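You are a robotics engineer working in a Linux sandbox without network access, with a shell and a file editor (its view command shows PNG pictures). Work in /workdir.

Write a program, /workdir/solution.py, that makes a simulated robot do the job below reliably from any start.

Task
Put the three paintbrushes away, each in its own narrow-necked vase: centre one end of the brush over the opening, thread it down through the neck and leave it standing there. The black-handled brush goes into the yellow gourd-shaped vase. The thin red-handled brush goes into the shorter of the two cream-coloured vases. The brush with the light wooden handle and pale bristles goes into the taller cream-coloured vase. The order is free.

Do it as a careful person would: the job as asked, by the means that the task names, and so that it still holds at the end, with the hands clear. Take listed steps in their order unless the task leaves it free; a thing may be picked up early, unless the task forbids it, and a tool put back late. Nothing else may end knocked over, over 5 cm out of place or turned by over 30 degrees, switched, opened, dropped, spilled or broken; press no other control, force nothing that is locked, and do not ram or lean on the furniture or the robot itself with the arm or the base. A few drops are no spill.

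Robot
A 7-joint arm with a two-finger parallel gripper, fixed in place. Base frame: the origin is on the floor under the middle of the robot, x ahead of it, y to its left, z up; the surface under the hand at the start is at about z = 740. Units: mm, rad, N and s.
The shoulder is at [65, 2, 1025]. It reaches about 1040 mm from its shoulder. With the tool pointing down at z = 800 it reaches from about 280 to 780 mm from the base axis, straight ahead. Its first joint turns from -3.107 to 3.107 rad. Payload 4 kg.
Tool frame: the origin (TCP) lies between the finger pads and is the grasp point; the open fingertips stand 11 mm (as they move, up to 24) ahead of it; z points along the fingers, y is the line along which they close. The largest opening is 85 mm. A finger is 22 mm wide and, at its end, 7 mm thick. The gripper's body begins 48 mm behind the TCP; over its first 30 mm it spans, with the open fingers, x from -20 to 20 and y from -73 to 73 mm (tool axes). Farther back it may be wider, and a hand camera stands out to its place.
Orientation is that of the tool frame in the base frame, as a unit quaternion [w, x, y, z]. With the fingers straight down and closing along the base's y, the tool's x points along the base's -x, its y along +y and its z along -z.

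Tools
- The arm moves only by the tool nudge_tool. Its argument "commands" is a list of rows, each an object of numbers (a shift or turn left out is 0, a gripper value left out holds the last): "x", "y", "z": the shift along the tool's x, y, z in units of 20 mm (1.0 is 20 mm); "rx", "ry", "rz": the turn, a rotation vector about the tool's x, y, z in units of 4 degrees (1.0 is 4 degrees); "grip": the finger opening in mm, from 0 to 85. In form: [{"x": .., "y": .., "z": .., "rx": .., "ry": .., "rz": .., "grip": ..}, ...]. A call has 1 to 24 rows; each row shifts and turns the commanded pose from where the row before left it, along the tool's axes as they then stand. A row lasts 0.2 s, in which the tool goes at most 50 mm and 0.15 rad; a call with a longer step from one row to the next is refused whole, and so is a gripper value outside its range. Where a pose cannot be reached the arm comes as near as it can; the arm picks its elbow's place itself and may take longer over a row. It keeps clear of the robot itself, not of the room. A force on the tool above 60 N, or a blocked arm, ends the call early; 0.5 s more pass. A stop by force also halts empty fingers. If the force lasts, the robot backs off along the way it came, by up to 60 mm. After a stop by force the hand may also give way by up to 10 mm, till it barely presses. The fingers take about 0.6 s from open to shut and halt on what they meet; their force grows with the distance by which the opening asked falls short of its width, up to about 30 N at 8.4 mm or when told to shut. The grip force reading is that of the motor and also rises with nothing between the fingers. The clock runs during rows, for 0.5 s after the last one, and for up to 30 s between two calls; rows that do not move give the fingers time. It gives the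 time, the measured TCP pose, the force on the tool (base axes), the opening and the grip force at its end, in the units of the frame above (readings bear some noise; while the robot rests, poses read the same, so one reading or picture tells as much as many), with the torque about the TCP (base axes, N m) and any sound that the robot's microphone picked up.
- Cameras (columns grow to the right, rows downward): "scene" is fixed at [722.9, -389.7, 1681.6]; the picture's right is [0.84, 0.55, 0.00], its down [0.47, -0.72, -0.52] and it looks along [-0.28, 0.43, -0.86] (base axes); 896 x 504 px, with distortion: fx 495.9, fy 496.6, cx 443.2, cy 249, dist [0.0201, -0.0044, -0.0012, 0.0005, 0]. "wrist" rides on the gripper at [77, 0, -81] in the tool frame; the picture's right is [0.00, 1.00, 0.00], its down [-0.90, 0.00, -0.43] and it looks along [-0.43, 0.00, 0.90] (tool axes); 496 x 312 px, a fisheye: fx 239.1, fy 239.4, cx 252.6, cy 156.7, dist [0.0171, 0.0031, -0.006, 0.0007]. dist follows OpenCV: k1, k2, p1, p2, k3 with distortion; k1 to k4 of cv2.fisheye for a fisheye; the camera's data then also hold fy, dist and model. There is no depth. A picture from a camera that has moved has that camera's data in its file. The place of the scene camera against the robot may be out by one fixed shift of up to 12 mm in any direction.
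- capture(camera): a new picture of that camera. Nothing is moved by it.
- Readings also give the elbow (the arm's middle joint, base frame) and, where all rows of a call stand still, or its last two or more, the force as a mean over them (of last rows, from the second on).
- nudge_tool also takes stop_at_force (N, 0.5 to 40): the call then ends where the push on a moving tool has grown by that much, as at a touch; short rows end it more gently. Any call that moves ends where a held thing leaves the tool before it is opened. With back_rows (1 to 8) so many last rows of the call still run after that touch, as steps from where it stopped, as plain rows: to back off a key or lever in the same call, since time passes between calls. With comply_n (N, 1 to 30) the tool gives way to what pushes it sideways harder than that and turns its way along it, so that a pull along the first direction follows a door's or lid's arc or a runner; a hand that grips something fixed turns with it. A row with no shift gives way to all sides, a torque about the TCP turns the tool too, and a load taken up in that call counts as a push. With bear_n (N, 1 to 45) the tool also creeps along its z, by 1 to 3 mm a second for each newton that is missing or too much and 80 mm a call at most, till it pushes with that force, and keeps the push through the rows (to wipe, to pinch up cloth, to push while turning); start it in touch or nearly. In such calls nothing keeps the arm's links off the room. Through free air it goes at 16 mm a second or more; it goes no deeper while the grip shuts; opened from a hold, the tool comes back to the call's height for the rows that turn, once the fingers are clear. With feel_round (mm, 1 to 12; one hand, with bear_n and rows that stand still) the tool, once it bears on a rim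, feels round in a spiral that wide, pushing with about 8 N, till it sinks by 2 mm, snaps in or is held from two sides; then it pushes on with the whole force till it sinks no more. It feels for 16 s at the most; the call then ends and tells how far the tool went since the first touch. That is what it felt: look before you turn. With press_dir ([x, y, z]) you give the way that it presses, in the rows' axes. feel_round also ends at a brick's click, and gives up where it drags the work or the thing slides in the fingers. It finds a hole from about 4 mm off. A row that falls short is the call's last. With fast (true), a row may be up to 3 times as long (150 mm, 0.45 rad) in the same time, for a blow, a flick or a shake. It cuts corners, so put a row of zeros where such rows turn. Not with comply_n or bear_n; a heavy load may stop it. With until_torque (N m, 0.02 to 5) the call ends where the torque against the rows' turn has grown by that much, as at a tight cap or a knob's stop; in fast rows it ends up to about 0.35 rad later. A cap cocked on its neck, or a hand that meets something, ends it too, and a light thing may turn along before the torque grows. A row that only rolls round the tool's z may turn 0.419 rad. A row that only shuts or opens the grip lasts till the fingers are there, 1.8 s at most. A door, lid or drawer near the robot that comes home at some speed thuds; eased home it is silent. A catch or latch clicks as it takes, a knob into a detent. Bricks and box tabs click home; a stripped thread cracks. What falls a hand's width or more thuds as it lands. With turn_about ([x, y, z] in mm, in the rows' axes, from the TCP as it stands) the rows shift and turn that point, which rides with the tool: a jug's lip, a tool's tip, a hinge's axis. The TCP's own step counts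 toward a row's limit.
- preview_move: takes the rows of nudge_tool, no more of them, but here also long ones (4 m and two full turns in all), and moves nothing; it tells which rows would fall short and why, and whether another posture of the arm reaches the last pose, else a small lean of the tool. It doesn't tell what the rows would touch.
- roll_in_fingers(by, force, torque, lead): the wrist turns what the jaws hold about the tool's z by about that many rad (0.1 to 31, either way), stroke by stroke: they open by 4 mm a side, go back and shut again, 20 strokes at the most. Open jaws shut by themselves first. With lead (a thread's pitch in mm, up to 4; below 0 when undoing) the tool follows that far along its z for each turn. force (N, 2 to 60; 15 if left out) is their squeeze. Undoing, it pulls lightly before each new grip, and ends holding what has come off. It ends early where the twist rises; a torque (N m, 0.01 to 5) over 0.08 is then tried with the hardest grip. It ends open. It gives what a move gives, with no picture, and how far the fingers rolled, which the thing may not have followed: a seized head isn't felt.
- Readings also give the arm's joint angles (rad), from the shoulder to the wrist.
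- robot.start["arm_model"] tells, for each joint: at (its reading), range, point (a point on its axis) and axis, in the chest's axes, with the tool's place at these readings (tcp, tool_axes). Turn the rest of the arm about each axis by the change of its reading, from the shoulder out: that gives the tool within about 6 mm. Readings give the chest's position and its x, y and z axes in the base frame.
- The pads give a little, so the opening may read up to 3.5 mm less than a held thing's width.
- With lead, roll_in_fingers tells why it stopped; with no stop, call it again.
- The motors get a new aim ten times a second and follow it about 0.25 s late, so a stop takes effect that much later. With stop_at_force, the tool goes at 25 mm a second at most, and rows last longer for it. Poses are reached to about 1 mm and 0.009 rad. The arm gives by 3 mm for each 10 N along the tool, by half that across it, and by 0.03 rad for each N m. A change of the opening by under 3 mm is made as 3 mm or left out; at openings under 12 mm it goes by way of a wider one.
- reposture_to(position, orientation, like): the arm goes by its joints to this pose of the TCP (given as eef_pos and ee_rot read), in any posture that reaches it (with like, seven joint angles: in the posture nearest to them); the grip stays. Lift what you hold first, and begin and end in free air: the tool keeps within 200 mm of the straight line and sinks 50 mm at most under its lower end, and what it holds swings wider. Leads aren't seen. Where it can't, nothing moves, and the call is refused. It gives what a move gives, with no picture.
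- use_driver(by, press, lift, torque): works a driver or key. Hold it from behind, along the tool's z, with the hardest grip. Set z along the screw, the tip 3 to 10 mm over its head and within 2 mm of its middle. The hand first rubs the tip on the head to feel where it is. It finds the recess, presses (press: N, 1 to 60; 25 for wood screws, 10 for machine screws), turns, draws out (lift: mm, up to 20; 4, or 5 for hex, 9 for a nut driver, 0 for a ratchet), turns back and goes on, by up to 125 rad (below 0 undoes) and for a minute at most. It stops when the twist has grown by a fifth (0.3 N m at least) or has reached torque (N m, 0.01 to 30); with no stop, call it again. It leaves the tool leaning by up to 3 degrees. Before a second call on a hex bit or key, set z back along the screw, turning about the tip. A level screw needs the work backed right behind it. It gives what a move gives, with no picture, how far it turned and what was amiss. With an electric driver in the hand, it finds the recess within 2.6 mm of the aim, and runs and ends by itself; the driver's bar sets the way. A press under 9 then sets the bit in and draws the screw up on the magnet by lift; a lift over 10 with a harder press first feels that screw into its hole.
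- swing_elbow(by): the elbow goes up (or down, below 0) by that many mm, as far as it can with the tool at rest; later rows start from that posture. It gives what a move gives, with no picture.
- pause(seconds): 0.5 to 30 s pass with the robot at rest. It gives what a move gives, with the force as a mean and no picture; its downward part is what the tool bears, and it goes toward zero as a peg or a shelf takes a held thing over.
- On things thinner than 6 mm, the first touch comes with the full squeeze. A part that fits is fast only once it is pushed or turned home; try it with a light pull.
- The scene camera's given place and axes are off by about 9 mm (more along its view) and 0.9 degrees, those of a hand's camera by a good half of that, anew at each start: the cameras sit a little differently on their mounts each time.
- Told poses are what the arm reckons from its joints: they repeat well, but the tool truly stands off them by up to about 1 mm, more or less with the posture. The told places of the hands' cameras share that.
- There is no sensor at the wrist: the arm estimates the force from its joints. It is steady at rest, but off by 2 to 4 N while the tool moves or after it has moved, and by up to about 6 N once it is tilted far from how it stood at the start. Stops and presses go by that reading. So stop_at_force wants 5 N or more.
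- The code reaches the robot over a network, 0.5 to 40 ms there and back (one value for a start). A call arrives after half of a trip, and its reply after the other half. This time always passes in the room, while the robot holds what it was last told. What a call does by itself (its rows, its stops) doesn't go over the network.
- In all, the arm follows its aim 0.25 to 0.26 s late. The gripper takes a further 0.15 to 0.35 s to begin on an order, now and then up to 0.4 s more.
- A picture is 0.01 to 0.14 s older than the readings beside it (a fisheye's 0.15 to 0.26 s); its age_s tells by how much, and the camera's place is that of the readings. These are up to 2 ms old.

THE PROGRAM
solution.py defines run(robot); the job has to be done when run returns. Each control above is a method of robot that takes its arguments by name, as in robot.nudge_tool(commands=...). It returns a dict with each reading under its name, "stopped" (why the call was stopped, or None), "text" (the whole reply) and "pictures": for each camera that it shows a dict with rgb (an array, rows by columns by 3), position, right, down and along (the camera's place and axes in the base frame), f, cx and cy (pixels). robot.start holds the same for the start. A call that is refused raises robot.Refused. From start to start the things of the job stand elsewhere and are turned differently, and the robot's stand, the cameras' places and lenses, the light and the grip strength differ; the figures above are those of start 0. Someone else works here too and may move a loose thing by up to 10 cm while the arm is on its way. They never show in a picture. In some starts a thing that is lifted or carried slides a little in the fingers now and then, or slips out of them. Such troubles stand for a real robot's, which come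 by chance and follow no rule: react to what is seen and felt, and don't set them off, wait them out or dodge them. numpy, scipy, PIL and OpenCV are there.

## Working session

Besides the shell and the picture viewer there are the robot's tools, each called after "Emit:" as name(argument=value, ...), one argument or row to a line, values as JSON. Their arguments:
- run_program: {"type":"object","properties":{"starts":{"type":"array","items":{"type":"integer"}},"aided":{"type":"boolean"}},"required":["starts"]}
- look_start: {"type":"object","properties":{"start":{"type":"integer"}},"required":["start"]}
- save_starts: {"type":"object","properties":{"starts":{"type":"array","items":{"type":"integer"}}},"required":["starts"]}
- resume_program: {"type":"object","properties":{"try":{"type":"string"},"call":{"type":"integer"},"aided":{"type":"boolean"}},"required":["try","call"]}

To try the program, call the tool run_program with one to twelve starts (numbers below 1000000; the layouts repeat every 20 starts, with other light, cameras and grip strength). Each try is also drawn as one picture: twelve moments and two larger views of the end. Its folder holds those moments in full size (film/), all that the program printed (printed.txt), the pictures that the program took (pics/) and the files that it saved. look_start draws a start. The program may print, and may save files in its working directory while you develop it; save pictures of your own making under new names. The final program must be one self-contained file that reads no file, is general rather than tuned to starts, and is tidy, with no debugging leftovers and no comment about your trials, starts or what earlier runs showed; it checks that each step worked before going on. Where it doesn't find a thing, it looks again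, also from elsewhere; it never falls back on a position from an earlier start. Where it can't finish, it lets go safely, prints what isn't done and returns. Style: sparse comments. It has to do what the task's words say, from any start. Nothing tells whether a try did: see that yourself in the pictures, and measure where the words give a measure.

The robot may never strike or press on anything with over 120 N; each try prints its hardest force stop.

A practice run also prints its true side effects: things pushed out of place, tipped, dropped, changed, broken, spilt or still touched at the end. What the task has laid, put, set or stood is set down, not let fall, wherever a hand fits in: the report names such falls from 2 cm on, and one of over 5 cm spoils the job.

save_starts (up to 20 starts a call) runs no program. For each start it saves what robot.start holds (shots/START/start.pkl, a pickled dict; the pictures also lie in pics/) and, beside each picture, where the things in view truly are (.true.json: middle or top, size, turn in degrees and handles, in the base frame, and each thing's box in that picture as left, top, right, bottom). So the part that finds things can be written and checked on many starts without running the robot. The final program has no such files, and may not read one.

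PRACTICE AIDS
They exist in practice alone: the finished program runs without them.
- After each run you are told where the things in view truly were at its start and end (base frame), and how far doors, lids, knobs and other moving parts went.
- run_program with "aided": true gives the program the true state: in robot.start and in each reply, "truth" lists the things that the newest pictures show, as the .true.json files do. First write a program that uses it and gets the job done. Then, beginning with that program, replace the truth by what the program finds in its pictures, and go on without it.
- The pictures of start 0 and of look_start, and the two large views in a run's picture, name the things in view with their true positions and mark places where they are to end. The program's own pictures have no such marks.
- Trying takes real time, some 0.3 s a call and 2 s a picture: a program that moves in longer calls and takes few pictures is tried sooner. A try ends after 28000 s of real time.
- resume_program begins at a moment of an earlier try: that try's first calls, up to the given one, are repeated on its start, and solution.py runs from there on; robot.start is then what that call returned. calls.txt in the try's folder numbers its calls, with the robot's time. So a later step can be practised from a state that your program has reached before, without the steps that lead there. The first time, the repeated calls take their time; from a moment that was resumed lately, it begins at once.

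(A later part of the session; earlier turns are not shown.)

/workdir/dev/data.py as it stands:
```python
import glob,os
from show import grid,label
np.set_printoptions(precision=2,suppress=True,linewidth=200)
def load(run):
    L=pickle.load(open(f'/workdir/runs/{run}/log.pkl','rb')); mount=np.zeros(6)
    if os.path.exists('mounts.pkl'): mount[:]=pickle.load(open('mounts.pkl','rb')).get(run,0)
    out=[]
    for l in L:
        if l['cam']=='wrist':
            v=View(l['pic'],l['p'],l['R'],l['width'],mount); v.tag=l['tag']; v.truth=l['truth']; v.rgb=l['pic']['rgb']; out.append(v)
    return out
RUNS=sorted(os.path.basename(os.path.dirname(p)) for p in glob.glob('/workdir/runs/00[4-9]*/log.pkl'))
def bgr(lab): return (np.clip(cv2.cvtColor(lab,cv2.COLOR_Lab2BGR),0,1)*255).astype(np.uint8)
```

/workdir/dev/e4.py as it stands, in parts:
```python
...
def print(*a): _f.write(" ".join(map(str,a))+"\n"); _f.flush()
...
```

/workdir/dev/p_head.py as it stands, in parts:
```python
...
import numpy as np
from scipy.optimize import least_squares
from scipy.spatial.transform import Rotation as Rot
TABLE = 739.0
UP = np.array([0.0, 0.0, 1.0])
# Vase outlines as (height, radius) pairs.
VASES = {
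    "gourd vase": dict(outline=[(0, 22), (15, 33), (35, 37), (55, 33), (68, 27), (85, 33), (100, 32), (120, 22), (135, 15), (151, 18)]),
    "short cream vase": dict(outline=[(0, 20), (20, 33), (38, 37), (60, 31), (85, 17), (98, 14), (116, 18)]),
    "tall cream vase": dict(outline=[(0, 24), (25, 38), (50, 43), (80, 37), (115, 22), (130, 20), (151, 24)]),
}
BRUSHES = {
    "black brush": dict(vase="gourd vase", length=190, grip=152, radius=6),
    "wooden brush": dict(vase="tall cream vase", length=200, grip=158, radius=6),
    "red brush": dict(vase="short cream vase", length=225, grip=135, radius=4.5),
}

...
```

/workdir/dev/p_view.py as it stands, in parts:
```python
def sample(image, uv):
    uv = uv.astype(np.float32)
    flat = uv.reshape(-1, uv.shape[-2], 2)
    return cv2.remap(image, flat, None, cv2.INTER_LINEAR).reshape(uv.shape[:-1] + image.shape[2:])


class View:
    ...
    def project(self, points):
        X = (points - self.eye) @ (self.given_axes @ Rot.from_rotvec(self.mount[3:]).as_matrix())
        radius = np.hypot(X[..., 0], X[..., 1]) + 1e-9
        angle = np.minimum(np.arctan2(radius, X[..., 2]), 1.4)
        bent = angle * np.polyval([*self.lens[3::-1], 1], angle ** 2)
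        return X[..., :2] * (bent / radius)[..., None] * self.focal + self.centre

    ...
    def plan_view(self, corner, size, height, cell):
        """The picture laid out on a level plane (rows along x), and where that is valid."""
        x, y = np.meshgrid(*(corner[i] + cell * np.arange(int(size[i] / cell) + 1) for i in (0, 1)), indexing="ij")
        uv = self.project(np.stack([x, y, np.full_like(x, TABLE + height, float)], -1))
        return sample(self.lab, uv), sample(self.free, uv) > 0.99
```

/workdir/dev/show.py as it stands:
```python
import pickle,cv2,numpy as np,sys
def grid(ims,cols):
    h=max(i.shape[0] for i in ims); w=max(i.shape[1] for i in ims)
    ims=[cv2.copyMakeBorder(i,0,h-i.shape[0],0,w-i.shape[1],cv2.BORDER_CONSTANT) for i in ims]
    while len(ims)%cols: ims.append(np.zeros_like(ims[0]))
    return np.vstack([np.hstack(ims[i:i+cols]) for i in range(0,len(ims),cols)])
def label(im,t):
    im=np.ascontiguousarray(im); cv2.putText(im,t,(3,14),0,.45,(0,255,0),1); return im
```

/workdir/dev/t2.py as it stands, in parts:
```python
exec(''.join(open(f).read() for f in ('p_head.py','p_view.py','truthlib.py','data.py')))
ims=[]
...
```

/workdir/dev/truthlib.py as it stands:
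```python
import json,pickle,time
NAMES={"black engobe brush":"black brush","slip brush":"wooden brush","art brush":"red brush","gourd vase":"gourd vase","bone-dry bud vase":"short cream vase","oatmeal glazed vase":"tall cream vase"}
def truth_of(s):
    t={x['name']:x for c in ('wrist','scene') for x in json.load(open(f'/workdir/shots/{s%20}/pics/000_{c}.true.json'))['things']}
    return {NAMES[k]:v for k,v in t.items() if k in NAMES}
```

View /workdir/m0.png

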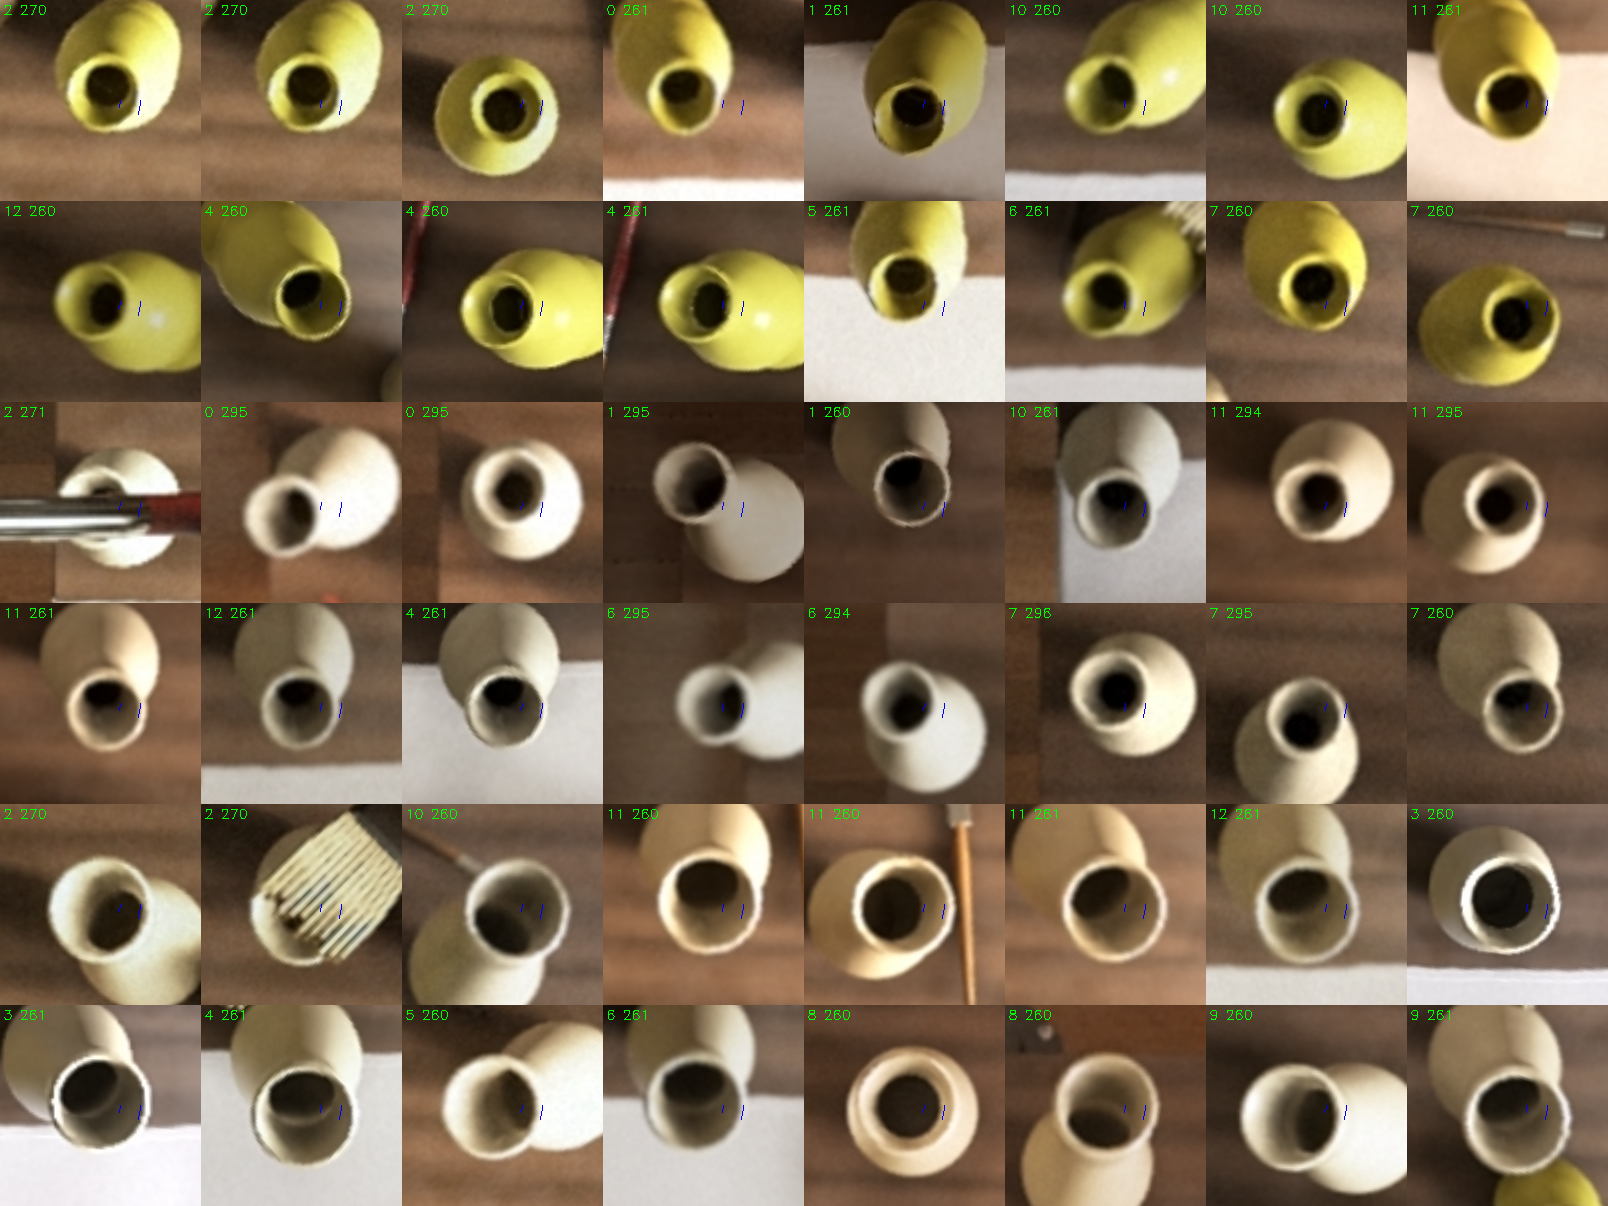

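```bash
cd /workdir/dev; cat > p_vase.py <<'EOF'

def ring(count):
    angle = np.arange(count) * 2 * np.pi / count
    return np.column_stack([np.cos(angle), np.sin(angle), np.zeros(count)])


def outline_of(name, step=3.0):
    knots = np.array(VASES[name]["outline"], float)
    height = np.linspace(0, knots[-1, 0], int(knots[-1, 0] / step) + 1)
    return np.column_stack([height, PchipInterpolator(*knots.T)(height)])


def vase_contour(view, name, xy):
    """Edges of a vase as this view sees them: offsets from its foot, normals, and 1 where dark lies inside."""
    vase, outline = VASES[name], OUTLINES[name]
    top, eye = outline[-1, 0], view.eye - [*xy, TABLE]
    circle = ring(48)

    def shadow(points):
        return eye[:2] + (points[..., :2] - eye[:2]) * eye[2] / (eye[2] - points[..., 2:])

    points = outline[:, 1, None, None] * circle + outline[:, 0, None, None] * UP
    centres, radii = shadow(outline[:, :1] * UP), outline[:, 1] * eye[2] / (eye[2] - outline[:, 0])
    outer = (np.linalg.norm(shadow(points)[:, :, None] - centres, axis=-1) > radii - 0.02).all(-1)
    outer[:2] = False
    normals = np.broadcast_to(circle, points.shape)[outer]
    lip = circle * vase["lip"] + top * UP
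    throat = circle * vase["throat"][1] + vase["throat"][0] * UP
    open_to_view = np.linalg.norm(shadow(throat) - centres[-1], axis=1) < radii[-1] - 6
    offsets = np.vstack([points[outer], lip, throat[open_to_view]])
    return offsets, np.vstack([normals, circle, circle[open_to_view]]), np.arange(len(offsets)) >= outer.sum()


def find_edges(view, points, normals, rising, reach):
    """Nearest strong edge across each point: its pixel, the direction across it, its shift and its strength."""
    uv = view.project(points)
    along = view.project(points + np.cross(UP, normals)) - uv
    across = along[:, ::-1] * [1, -1] / np.linalg.norm(along, axis=1, keepdims=True)
    across *= np.sign(((view.project(points + normals) - uv) * across).sum(1))[:, None]
    t = np.arange(-reach - 1.5, reach + 1.6, 0.5)
    track = uv[:, None] + t[:, None] * across[:, None]
    lab = sample(view.lab, track)
    change = lab[:, 4:] - lab[:, :-4]
    strength = np.where(rising[:, None], np.maximum(change[..., 0], 0), np.linalg.norm(change, axis=2))
    peak = (strength[:, 1:-1] >= strength[:, :-2]) & (strength[:, 1:-1] > strength[:, 2:])
    t, rows = t[3:-3], np.arange(len(uv))
    i = (peak * strength[:, 1:-1] * np.exp(-(t / reach) ** 2)).argmax(1)
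    a, b, c = (strength[rows, i + k] for k in range(3))
    shift = t[i] + 0.25 * (a - c) / np.minimum(a - 2 * b + c, -1e-6) * peak[rows, i]
    strength = np.where(sample(view.free, track).min(1) > 0.99, b * peak[rows, i], np.nan)
    return uv + shift[:, None] * across, across, shift, strength


def fit_vases(sightings, places, reaches, mount=None):
    """Move the vases, and the camera's mount if given, until their contours lie on the pictures' edges."""
    names = list(places)
    x = np.concatenate([[*places[n], 0, 0] for n in names] + ([] if mount is None else [mount]))
    for reach in reaches:
        matches = []
        for view, name in sightings:
            k = 4 * names.index(name)
            offsets, normals, rising = vase_contour(view, name, x[k:k + 2])
            depth = 1 - offsets[:, 2:] / VASES[name]["outline"][-1][0]
            points = offsets + [*x[k:k + 2], TABLE] + depth * [*x[k + 2:k + 4], 0]
            uv, across, _, strength = find_edges(view, points, normals, rising, reach)
            ok = strength > 2
            matches.append((view, k, offsets[ok], depth[ok], uv[ok], across[ok], strength[ok] / (strength[ok] + 8)))

        def errors(x):
            out = [np.array([x[k + 2:k + 4] for k in range(0, 4 * len(names), 4)]).ravel() * 0.5]
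            if mount is not None:
                mount[:] = x[-6:]
                out.append(mount / MOUNT_SPREAD)
            for view, k, offsets, depth, uv, across, weight in matches:
                points = offsets + [*x[k:k + 2], TABLE] + depth * [*x[k + 2:k + 4], 0]
                out.append(weight * ((view.project(points) - uv) * across).sum(1))
            return np.concatenate(out)

        x = least_squares(errors, x, loss="cauchy", f_scale=0.15 * reach + 0.2, x_scale="jac", max_nfev=8).x
        errors(x)
    return {n: x[4 * i:4 * i + 2] for i, n in enumerate(names)}


def vase_match(view, name, xy):
    """How well a vase at this place explains the picture, from 0 to 1."""
    offsets, normals, rising = vase_contour(view, name, xy)
    _, _, shift, strength = find_edges(view, offsets + [*xy, TABLE], normals, rising, 2.5)
    seen = ~np.isnan(strength)
    if min(seen[rising].mean(), seen[~rising].mean()) < 0.35:
        return None
    support = np.nan_to_num(strength / (strength + 4)) * np.exp(-(shift / 1.5) ** 2)
    height, radius = OUTLINES[name][len(OUTLINES[name]) * 3 // 5]
    facing = ring(16)[ring(16) @ (view.eye - [*xy, TABLE]) > -1]
    _, a, b = np.median(sample(view.lab, view.project(facing * (radius - 2) + [*xy, TABLE + height])), 0)
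    view.dbg = (_, a, b)
    return np.sqrt(support[seen & rising].mean() * support[seen & ~rising].mean())


def rim_peaks(view, name, corner, size, count=3):
    """Places where a thin bright ring of the rim's size surrounds something darker."""
    vase, cell = VASES[name], 1.5
    top, radius = vase["outline"][-1]
    lab, ok = view.plan_view(corner - 30, size + 60, top, cell)
    grad = np.array(np.gradient(cv2.GaussianBlur(np.log(lab[..., 0] + 10), (0, 0), 0.8)))
    grad *= ok / (np.hypot(*grad) + 0.03)
    offset = np.mgrid[-20:21, -20:21] * cell
    r = np.hypot(*offset) + 1e-6
    inner, outer = (np.exp(-(r - at) ** 2 / 2) for at in (vase["lip"], radius + 0.5))
    kernel = (inner / inner.sum() - 0.7 * outer / outer.sum()) * offset / r
    response = sum(cv2.filter2D(g.astype(np.float32), -1, k) for g, k in zip(grad, kernel))[20:-20, 20:-20]
    peaks = np.argwhere((response == cv2.dilate(response, np.ones((15, 15)))) & (response > 0.25))
    return [corner + cell * p for p in sorted(peaks, key=lambda p: -response[tuple(p)])[:count]]

EOF
python3 - <<'EOF'
import re
s=open('p_head.py').read()
a=s.index('VASES = {'); b=s.index('BRUSHES')
s=s[:a]+'''VASES = {
    "gourd vase": dict(lip=15.5, throat=(135, 11.5), outline=[
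        (0, 22), (15, 33), (35, 37), (55, 33), (68, 27), (85, 33), (100, 32), (120, 22), (135, 15), (151, 18.5)]),
    "short cream vase": dict(lip=16, throat=(95, 10), outline=[
        (0, 20), (20, 33), (38, 37), (60, 31), (85, 17), (98, 14), (116, 19.5)]),
    "tall cream vase": dict(lip=22, throat=(128, 16.5), outline=[
        (0, 24), (25, 38), (50, 43), (80, 37), (115, 22), (130, 20), (151, 25.5)]),
}
MOUNT_SPREAD = np.array([4, 4, 4, 0.008, 0.008, 0.008])
'''+s[b:]
s=s.replace('from scipy.optimize','from scipy.interpolate import PchipInterpolator\nfrom scipy.optimize')
open('p_head.py','w').write(s)
s=open('p_vase.py').read()
s=s.replace('def vase_contour','OUTLINES = {name: outline_of(name) for name in VASES}\n\n\ndef vase_contour')
open('p_vase.py','w').write(s)
EOF
cat > t3.py <<'EOF'
exec(''.join(open(f).read() for f in ('p_head.py','p_view.py','p_vase.py','truthlib.py','data.py')))
mounts={}
for run in RUNS:
    V=load(run); mount=V[0].mount; mount[:]=0; S=[v for v in V if v.tag=='survey']; t0=time.time()
    T={n:np.array(S[0].truth[n]['centre'][:2]) for n in VASES}
    obs=[]
    for v in S:
        for n in VASES:
            if vase_match(v,n,T[n]) is None: continue
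            pk=rim_peaks(v,n,T[n]-20,np.array([40,40]),1)
            if pk: obs.append((v,n,v.project(np.array([*pk[0],TABLE+OUTLINES[n][-1,0]]))))
    def err(m):
        mount[:]=m
        return np.concatenate([m/MOUNT_SPREAD*.5]+[v.project(np.array([*T[n],TABLE+OUTLINES[n][-1,0]]))-uv for v,n,uv in obs])
    r=least_squares(err,np.zeros(6),loss='soft_l1',x_scale=MOUNT_SPREAD); mount[:]=r.x; m0=mount.copy()
    P=fit_vases([(v,n) for v,n,_ in obs],T,(4,3,2),mount)
    mounts[run]=mount.copy()
    print(run,len(obs),np.median(np.abs(r.fun[6:])).round(2),m0*[1,1,1,57,57,57],mount*[1,1,1,57,57,57],np.concatenate([P[n]-T[n] for n in VASES]),round(time.time()-t0,1))
pickle.dump(mounts,open('mounts.pkl','wb'))
EOF
python3 t3.py
cat > t4.py <<'EOF'
exec(''.join(open(f).read() for f in ('p_head.py','p_view.py','p_vase.py','truthlib.py','data.py')))
ims=[]
for n in VASES:
  row=[]
  for run in RUNS[1:8]:
    for v in load(run):
      if v.tag.split()[0] not in('survey','vase','brush','hover') or len(row)>60: continue
      c=np.array(v.truth[n]['centre'][:2])
      if vase_match(v,n,c) is None: continue
      o,nm,ri=vase_contour(v,n,c); uv=v.project(o+[*c,TABLE]); m=(uv.min(0)+uv.max(0))/2; sz=(uv.max(0)-uv.min(0)).max()+10
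      k=260/sz; M=np.array([[k,0,130-k*m[0]],[0,k,130-k*m[1]]])
      im=cv2.warpAffine(v.rgb[...,::-1].copy(),M,(260,260),flags=cv2.INTER_CUBIC)
      for p in uv: cv2.circle(im,tuple(np.round(M@[*p,1]).astype(int)),1,(255,0,0),-1)
      row.append((sz,im))
  row.sort(key=lambda x:-x[0]); ims+=[r[1] for r in row[::max(1,len(row)//10)][:6]]
cv2.imwrite('../m0.png',grid(ims,6))
EOF
python3 t4.py
```

```text
004_start2 14 0.6 [ 0.64  4.26  5.5   0.16  0.31 -0.14] [ 1.99  2.6   8.62  0.18  0.21 -0.26] [-0.36  1.38 -0.48  2.04 -0.17  1.1 ] 1.9
005_start0 13 0.35 [-0.51 -4.53 -1.77  0.67 -0.01 -0.19] [ 0.49 -9.39 -1.7  -0.01 -0.16 -0.19] [ 0.92 -0.9   0.79 -1.    1.32 -1.54] 1.2
005_start1 11 0.35 [ 7.5  -0.13  1.1  -0.09  0.37  0.68] [ 5.86 -0.66  3.59 -0.1   0.6   0.43] [-1.3   0.91  0.24  1.13 -1.06  0.95] 2.3
005_start10 11 0.77 [-1.09  3.65  7.8  -0.17  0.57  0.55] [ 2.87  1.81  9.81 -0.15  0.22  0.24] [1.15 1.96 1.69 2.1  0.84 1.57] 2.0
005_start11 12 0.45 [ 1.16  1.53  2.39 -0.22 -0.41  0.18] [ 0.01 -0.66  5.89 -0.46 -0.3   0.27] [-3.44 -0.43 -2.01  0.3  -1.26 -0.81] 1.5
005_start12 15 0.64 [-1.4  -1.79  3.07 -0.3  -0.07  0.24] [ 0.05 -1.45  4.97 -0.04 -0.35  0.02] [ 0.08  0.9  -0.37  0.8   0.18  0.51] 1.0
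005_start3 13 0.66 [ 1.41  0.79 -3.79  0.02  0.01  0.33] [ 1.81  0.33 -3.97  0.09 -0.13 -0.05] [0.83 0.74 0.6  0.75 1.22 0.57] 1.9
005_start4 11 0.37 [ 1.84  1.5   8.58 -0.09 -0.17  0.28] [ 3.24  0.44  9.59 -0.06 -0.3   0.06] [ 0.24  1.09 -0.35  1.26  0.06  0.82] 1.3
005_start5 11 0.48 [-7.53 -4.27 -2.14 -0.42  0.04  0.73] [-6.   -4.84 -2.25 -0.4  -0.12  0.58] [ 0.62 -0.08  0.19 -1.15  1.01  0.59] 1.6
005_start6 14 0.68 [-6.02  1.6  -3.48 -0.38  0.51  0.3 ] [-3.94  2.5  -1.74 -0.07  0.17 -0.15] [-0.31  0.69 -0.82  0.96 -0.45  0.52] 1.1
005_start7 13 0.65 [-2.92  4.38 11.27 -0.22  0.88  0.76] [-0.36  4.64 12.18  0.15  0.73  0.46] [1.01 1.41 1.34 1.39 1.67 1.6 ] 1.1
005_start8 12 0.41 [ 1.27  2.69  1.89  0.34 -0.47  0.37] [ 0.52 -0.2   5.16 -0.01 -0.24  0.21] [ 0.44  0.36 -0.31  0.67  0.67  1.04] 1.4
005_start9 14 0.46 [-2.68  1.59  5.02 -0.77 -0.18  0.43] [-3.88  1.01  7.62 -0.74 -0.02  0.36] [-0.97 -0.36 -0.52  0.4  -0.47  0.1 ] 1.5
```

View /workdir/m0.png

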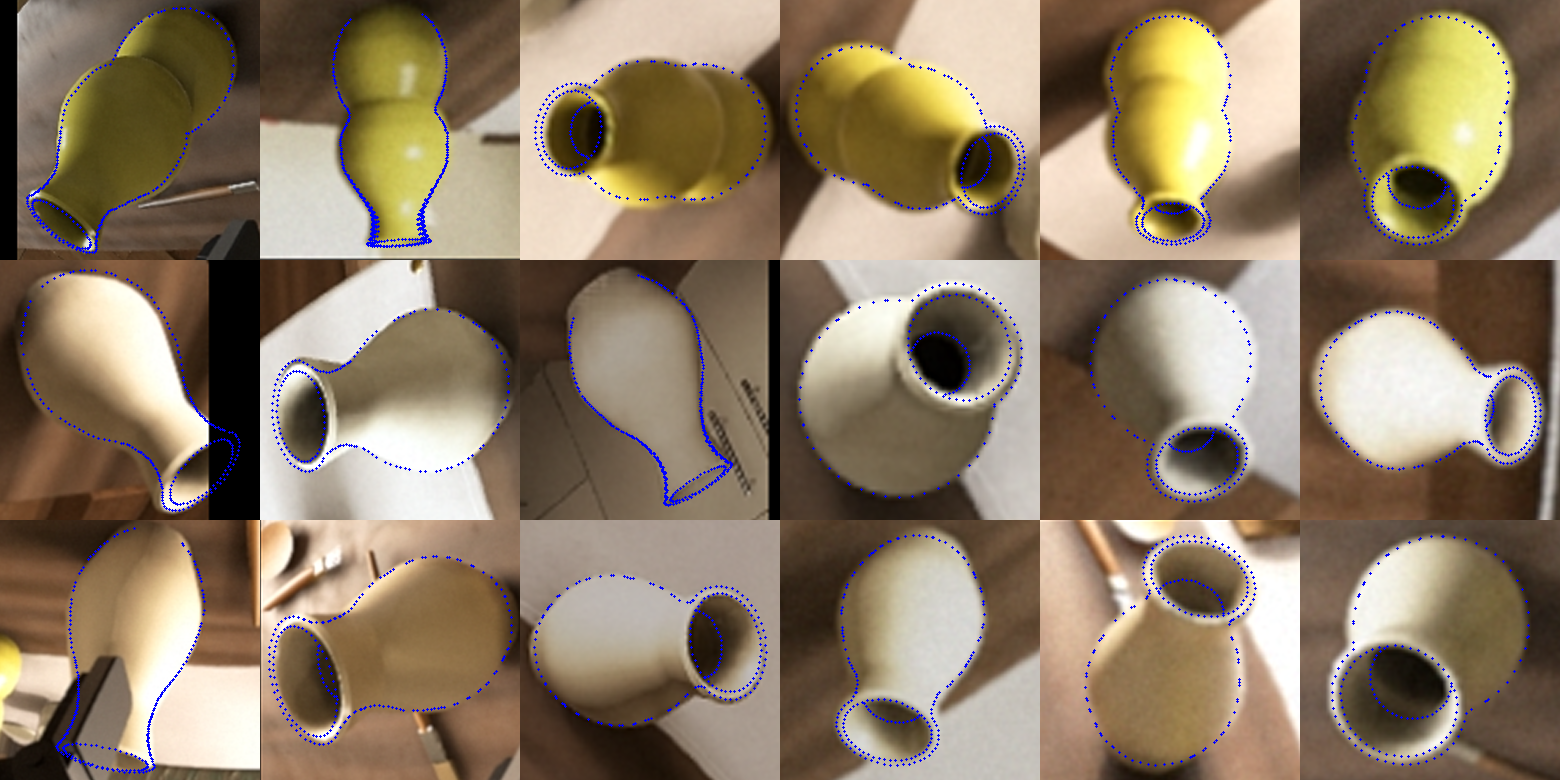

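```bash
cd /workdir/dev; ls -la; cat p_head.py p_plan.py p_arm.py
```

```text
total 116
drwxr-xr-x 2 agent agent 4096 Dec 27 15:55 .
drwxr-xr-x 7 agent agent 4096 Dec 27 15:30 ..
-rw-r--r-- 1 agent agent 2662 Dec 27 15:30 base.py
-rw-r--r-- 1 agent agent 1018 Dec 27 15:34 cam.py
-rw-r--r-- 1 agent agent  695 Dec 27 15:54 data.py
-rw-r--r-- 1 agent agent 1143 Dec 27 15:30 e1.py
-rw-r--r-- 1 agent agent 1620 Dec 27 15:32 e2.py
-rw-r--r-- 1 agent agent 5372 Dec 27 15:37 e3.py
-rw-r--r-- 1 agent agent 6081 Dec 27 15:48 e4.py
-rw-r--r-- 1 agent agent 1686 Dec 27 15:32 kin.py
-rw-r--r-- 1 agent agent 5366 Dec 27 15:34 lib0.py
-rw-r--r-- 1 agent agent 1308 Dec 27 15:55 mounts.pkl
-rw-r--r-- 1 agent agent 2461 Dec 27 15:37 p_arm.py
-rw-r--r-- 1 agent agent 1553 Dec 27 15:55 p_head.py
-rw-r--r-- 1 agent agent 7432 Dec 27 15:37 p_plan.py
-rw-r--r-- 1 agent agent 6115 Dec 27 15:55 p_vase.py
-rw-r--r-- 1 agent agent 2845 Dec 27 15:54 p_view.py
-rw-r--r-- 1 agent agent  460 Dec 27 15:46 show.py
-rw-r--r-- 1 agent agent  313 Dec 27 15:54 t1.py
-rw-r--r-- 1 agent agent  723 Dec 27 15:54 t2.py
-rw-r--r-- 1 agent agent 1113 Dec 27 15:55 t3.py
-rw-r--r-- 1 agent agent  864 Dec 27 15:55 t4.py
-rw-r--r-- 1 agent agent 1489 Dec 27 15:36 t_feas.py
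-rw-r--r-- 1 agent agent  431 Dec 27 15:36 truthlib.py
"""Put three paintbrushes, handle first, into their vases."""
import cv2
import numpy as np
from scipy.interpolate import PchipInterpolator
from scipy.optimize import least_squares
from scipy.spatial.transform import Rotation as Rot

TABLE = 739.0
UP = np.array([0.0, 0.0, 1.0])

# Vase outlines as (height, radius) pairs.
VASES = {
    "gourd vase": dict(lip=15.5, throat=(135, 11.5), outline=[
        (0, 22), (15, 33), (35, 37), (55, 33), (68, 27), (85, 33), (100, 32), (120, 22), (135, 15), (151, 18.5)]),
    "short cream vase": dict(lip=16, throat=(95, 10), outline=[
        (0, 20), (20, 33), (38, 37), (60, 31), (85, 17), (98, 14), (116, 19.5)]),
    "tall cream vase": dict(lip=22, throat=(128, 16.5), outline=[
        (0, 24), (25, 38), (50, 43), (80, 37), (115, 22), (130, 20), (151, 25.5)]),
}
MOUNT_SPREAD = np.array([4, 4, 4, 0.008, 0.008, 0.008])
BRUSHES = {
    "black brush": dict(vase="gourd vase", length=190, grip=152, radius=6),
    "wooden brush": dict(vase="tall cream vase", length=200, grip=158, radius=6),
    "red brush": dict(vase="short cream vase", length=225, grip=135, radius=4.5),
}


def heading(angle):
    return np.array([np.cos(angle), np.sin(angle), 0.0])


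def tool_axes(yaw, lean):
    """Fingers down, camera side toward yaw; a positive lean lowers the camera side."""
    x = heading(yaw) * np.cos(lean) - UP * np.sin(lean)
    z = -UP * np.cos(lean) - heading(yaw) * np.sin(lean)
    return np.column_stack([x, np.cross(z, x), z])


def turn_between(a, b):
    return Rot.from_matrix(a.T @ b).as_rotvec()


def hand_spheres():
    paired = [(6, 23, 15, 9), (-6, 23, 15, 9), (0, 25, 2, 14), (0, 33, -22, 20), (0, 41, -45, 22),
              (0, 49, -70, 22), (0, 20, -80, 30), (62, 24, -160, 27), (-38, 8, -109, 24)]
    single = [(85, 0, -107, 22), (60, 0, -122, 12)] + [(0, 0, z, 41) for z in range(-125, -260, -30)]
    return np.array(paired + [(x, -y, z, r) for x, y, z, r in paired] + single, float)


class Planner:
    """Kinematics, and clearance of the arm from what stands on the table."""

    def __init__(self, start):
        model = start["arm_model"]
        chest, axes = np.array(start["chest position"]), np.array(start["chest axes"])
        self.home, self.limits = np.array(model["at"]), np.array(model["range"])
        self.points = np.array(model["point"]) @ axes + chest
        self.axes = np.array(model["axis"]) @ axes
        self.axes /= np.linalg.norm(self.axes, axis=1, keepdims=True)
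        self.tcp = np.array(model["tcp"]) @ axes + chest
        self.tool = Rot.from_matrix((np.array(model["tool_axes"]) @ axes).T).as_matrix()
        self.cross = np.array([np.cross(np.eye(3), a) for a in self.axes])
        self.hand = hand_spheres()
        self.load = np.zeros((0, 4))
        self.obstacles = {}
        self.rng = np.random.default_rng(0)

    def forward(self, q):
        q = np.atleast_2d(q) - self.home
        R, t = np.tile(np.eye(3), (len(q), 1, 1)), np.zeros((len(q), 3))
        points, axes = np.empty((2, len(q), 7, 3))
        for j, K in enumerate(self.cross):
            points[:, j], axes[:, j] = R @ self.points[j] + t, R @ self.axes[j]
            a = q[:, j, None, None]
            R = R @ (np.eye(3) + np.sin(a) * K + (1 - np.cos(a)) * (K @ K))
            t = points[:, j] - R @ self.points[j]
        return R @ self.tcp + t, R @ self.tool, points, axes

    def inverse(self, p, R, q, steps=30, margin=0.1):
        q = np.array(np.atleast_2d(q), float)
        for _ in range(steps):
            at, axes_at, points, axes = self.forward(q)
            D = R @ axes_at.transpose(0, 2, 1)
            error = np.hstack([(p - at) / 400, Rot.from_matrix(D).as_rotvec()])
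            J = np.concatenate([np.cross(axes, at[:, None] - points) / 400, axes], 2)
            dq = (J @ np.linalg.solve(J.transpose(0, 2, 1) @ J + 1e-3 * np.eye(6), error[..., None]))[..., 0]
            dq /= np.maximum(1, 2 * np.abs(dq).max(1, keepdims=True))
            q = np.clip(q + dq, self.limits[:, 0] + margin, self.limits[:, 1] - margin)
        return q, np.linalg.norm(error, axis=1) < 2e-3

    def gap(self, centres, radii, ignore=None):
        """Least distance of sets of spheres from the vases and from the clutter at the far side."""
        height = centres[..., 2] - TABLE
        far = np.stack([765 - centres[..., 0], height - 160])
        gap = np.where(far.max(0) > 0, np.linalg.norm(np.maximum(far, 0), axis=0), far.max(0))
        for name, (xy, outline) in self.obstacles.items():
            if name != ignore:
                out = np.linalg.norm(centres[..., :2] - xy, axis=-1)[..., None] - outline[:, 1]
                gap = np.minimum(gap, np.hypot(np.maximum(out, 0), height[..., None] - outline[:, 0]).min(-1))
        return (gap - radii).min(-1)

    def hand_gap(self, p, R, ignore=None):
        spheres = np.vstack([self.hand, self.load])
        return self.gap(p[..., None, :] + spheres[:, :3] @ np.swapaxes(R, -1, -2), spheres[:, 3], ignore)

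    def arm_gap(self, q):
        points = self.forward(q)[2]
        t = np.linspace(0, 1, 7)[:, None]
        centres = np.concatenate([points[:, a, None] * (1 - t) + points[:, b, None] * t for a, b in ((1, 3), (3, 5))], 1)
        return np.minimum(self.gap(centres, 55), centres[..., 2].min(1) - TABLE - 90)

    def postures(self, paths, now):
        """Postures that carry the tool along whole paths of poses: (cost, path index, first posture)."""
        seeds = []
        for path in paths:
            p = path[0][0]
            turn = np.arctan2(p[1], p[0] - self.points[0, 0])
            seeds.append(now)
            for swing, roll, bend in np.ndindex(3, 3, 2):
                seeds.append([turn + 0.4 * (swing - 1), 0.6, 0.7 * (swing - 1), 1.5, 2.0 * (roll - 1), 2 * bend - 1, 0])
        q = np.array(seeds, float)
        index = np.repeat(np.arange(len(paths)), len(q) // len(paths))
        first, cost = None, np.zeros(len(q))
        for k in range(len(paths[0])):
            p = np.array([path[k][0] for path in paths])[index]
            R = np.array([path[k][1] for path in paths])[index]
            if k == 0:
                q = self.inverse(p, R, q, 12, -10)[0]
                q = (q + np.pi) % (2 * np.pi) - np.pi
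            before = q
            q, ok = self.inverse(p, R, q, 12, 0.15 if k == 0 else 0.0)
            slack = np.minimum(q - self.limits[:, 0], self.limits[:, 1] - q).min(1)
            ok &= (slack > 0.1) & (q[:, 3] > 0.3)
            if k == 0:
                first = q
            else:
                ok &= np.abs(q - before).max(1) < 0.7
                cost += np.abs(q - before).max(1)
            ok[ok] = self.arm_gap(q[ok]) > 15 if ok.any() else []
            weak = 4 * np.maximum(0.4 - slack, 0) + 2 * np.maximum(0.6 - q[:, 3], 0) + 2 * np.maximum(0.4 - np.abs(q[:, 5]), 0)
            cost += (weak + 0.5 * np.abs(q[:, 2]) + 0.5 * np.maximum(np.abs(q[:, 0]) - 1.5, 0)) * 3 / len(paths[0])
            q, first, cost, index = q[ok], first[ok], cost[ok], index[ok]
            if not len(q):
                return []
        travel = np.abs(first - now)
        cost += 0.5 * travel.max(1) + 0.1 * travel.sum(1)
        return [(cost[i], index[i], first[i]) for i in np.argsort(cost)]

    def route(self, start, goal):
        """Joint-space waypoints that keep the hand and its load clear, or None."""
        ends = self.forward([start, goal])
        need = min(20, self.hand_gap(ends[0], ends[1]).min() - 2)
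        floor = min(TABLE + 110, self.lowest(ends[0], ends[1]).min() - 10)

        def clear(a, b):
            q = np.linspace(a, b, int(np.abs(b - a).max() / 0.04) + 2)
            p, R = self.forward(q)[:2]
            return (self.lowest(p, R).min() > floor and np.hypot(*(p[:, :2] - self.points[0, :2]).T).min() > 130
                    and self.hand_gap(p, R).min() > need and self.arm_gap(q).min() > 5)

        if clear(start, goal):
            return [goal]
        for spread in (0.2, 0.4, 0.8):
            share = self.rng.uniform(0.2, 0.8, (80, 1))
            vias = start + share * (goal - start) + self.rng.normal(0, spread, (80, 7))
            vias = np.clip(vias, self.limits[:, 0] + 0.15, self.limits[:, 1] - 0.15)
            for via in sorted(vias, key=lambda v: np.linalg.norm(v - start) + np.linalg.norm(goal - v)):
                if clear(start, via) and clear(via, goal):
                    return [via, goal]
        return None

    def lowest(self, p, R):
        spheres = np.vstack([self.hand, self.load])
        return p[..., 2] + (R[..., 2, :] @ spheres[:, :3].T - spheres[:, 3]).min(-1)

    def legs(self, a, b):
        """Cut a joint move into pieces in which the tool goes nearly straight."""
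        p = self.forward(np.linspace(a, b, 15))[0]
        bow = np.linalg.norm(p - np.linspace(p[0], p[-1], 15), axis=1).max()
        if bow < 130 and p[:, 2].min() > min(p[0, 2], p[-1, 2]) - 30:
            return [b]
        return self.legs(a, (a + b) / 2) + self.legs((a + b) / 2, b)


class Arm:
    """Moves of the real arm, each checked against the readings."""

    def __init__(self, robot):
        self.robot = robot
        self.plan = Planner(robot.start)
        self.note(robot.start)

    def note(self, reply):
        w, x, y, z = reply["ee_rot"]
        self.p, self.R = np.array(reply["eef_pos"], float), Rot.from_quat([x, y, z, w]).as_matrix()
        self.q, self.width = np.array(reply["joint angles"], float), reply["gripper_width"]
        self.reply = reply
        return not reply["stopped"]

    def rest(self, seconds=0.5):
        self.note(self.robot.pause(seconds=seconds))

    def grip(self, width):
        self.note(self.robot.nudge_tool(commands=[dict(grip=float(width))]))

    def line(self, p, R=None, step=25.0, **options):
        """Go straight to a pose, by at most step mm a row."""
        turn = np.zeros(3) if R is None else turn_between(self.R, R)
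        count = int(max(np.linalg.norm(p - self.p) / step, np.linalg.norm(turn) / 0.1)) + 1
        rows = []
        for i in range(count):
            shift = (p - self.p) @ self.R @ Rot.from_rotvec(turn * i / count).as_matrix() / count / 20
            rows.append(dict(zip(("x", "y", "z", "rx", "ry", "rz"), map(float, [*shift, *np.degrees(turn) / count / 4]))))
        for i in range(0, count, 24):
            if not self.note(self.robot.nudge_tool(commands=rows[i:i + 24], **options)):
                return False
        return np.linalg.norm(p - self.p) < 6

    def travel(self, q):
        route = self.plan.route(self.q, q)
        if route is None:
            return False
        for waypoint in route:
            for leg in self.plan.legs(self.q, waypoint):
                p, R = self.plan.forward(leg)[:2]
                x, y, z, w = Rot.from_matrix(R[0]).as_quat().tolist()
                try:
                    reply = self.robot.reposture_to(position=p[0].tolist(), orientation=[w, x, y, z], like=leg.tolist())
                except self.robot.Refused as e:
                    print("refused", e)
                    return False
                if not self.note(reply):
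                    return False
        return True

    def enter(self, paths):
        """Travel to the start of the handiest of these paths; gives its index, or None."""
        if paths:
            for _, index, q in self.plan.postures(paths, self.q)[:8]:
                if self.travel(q):
                    return index
        return None
```

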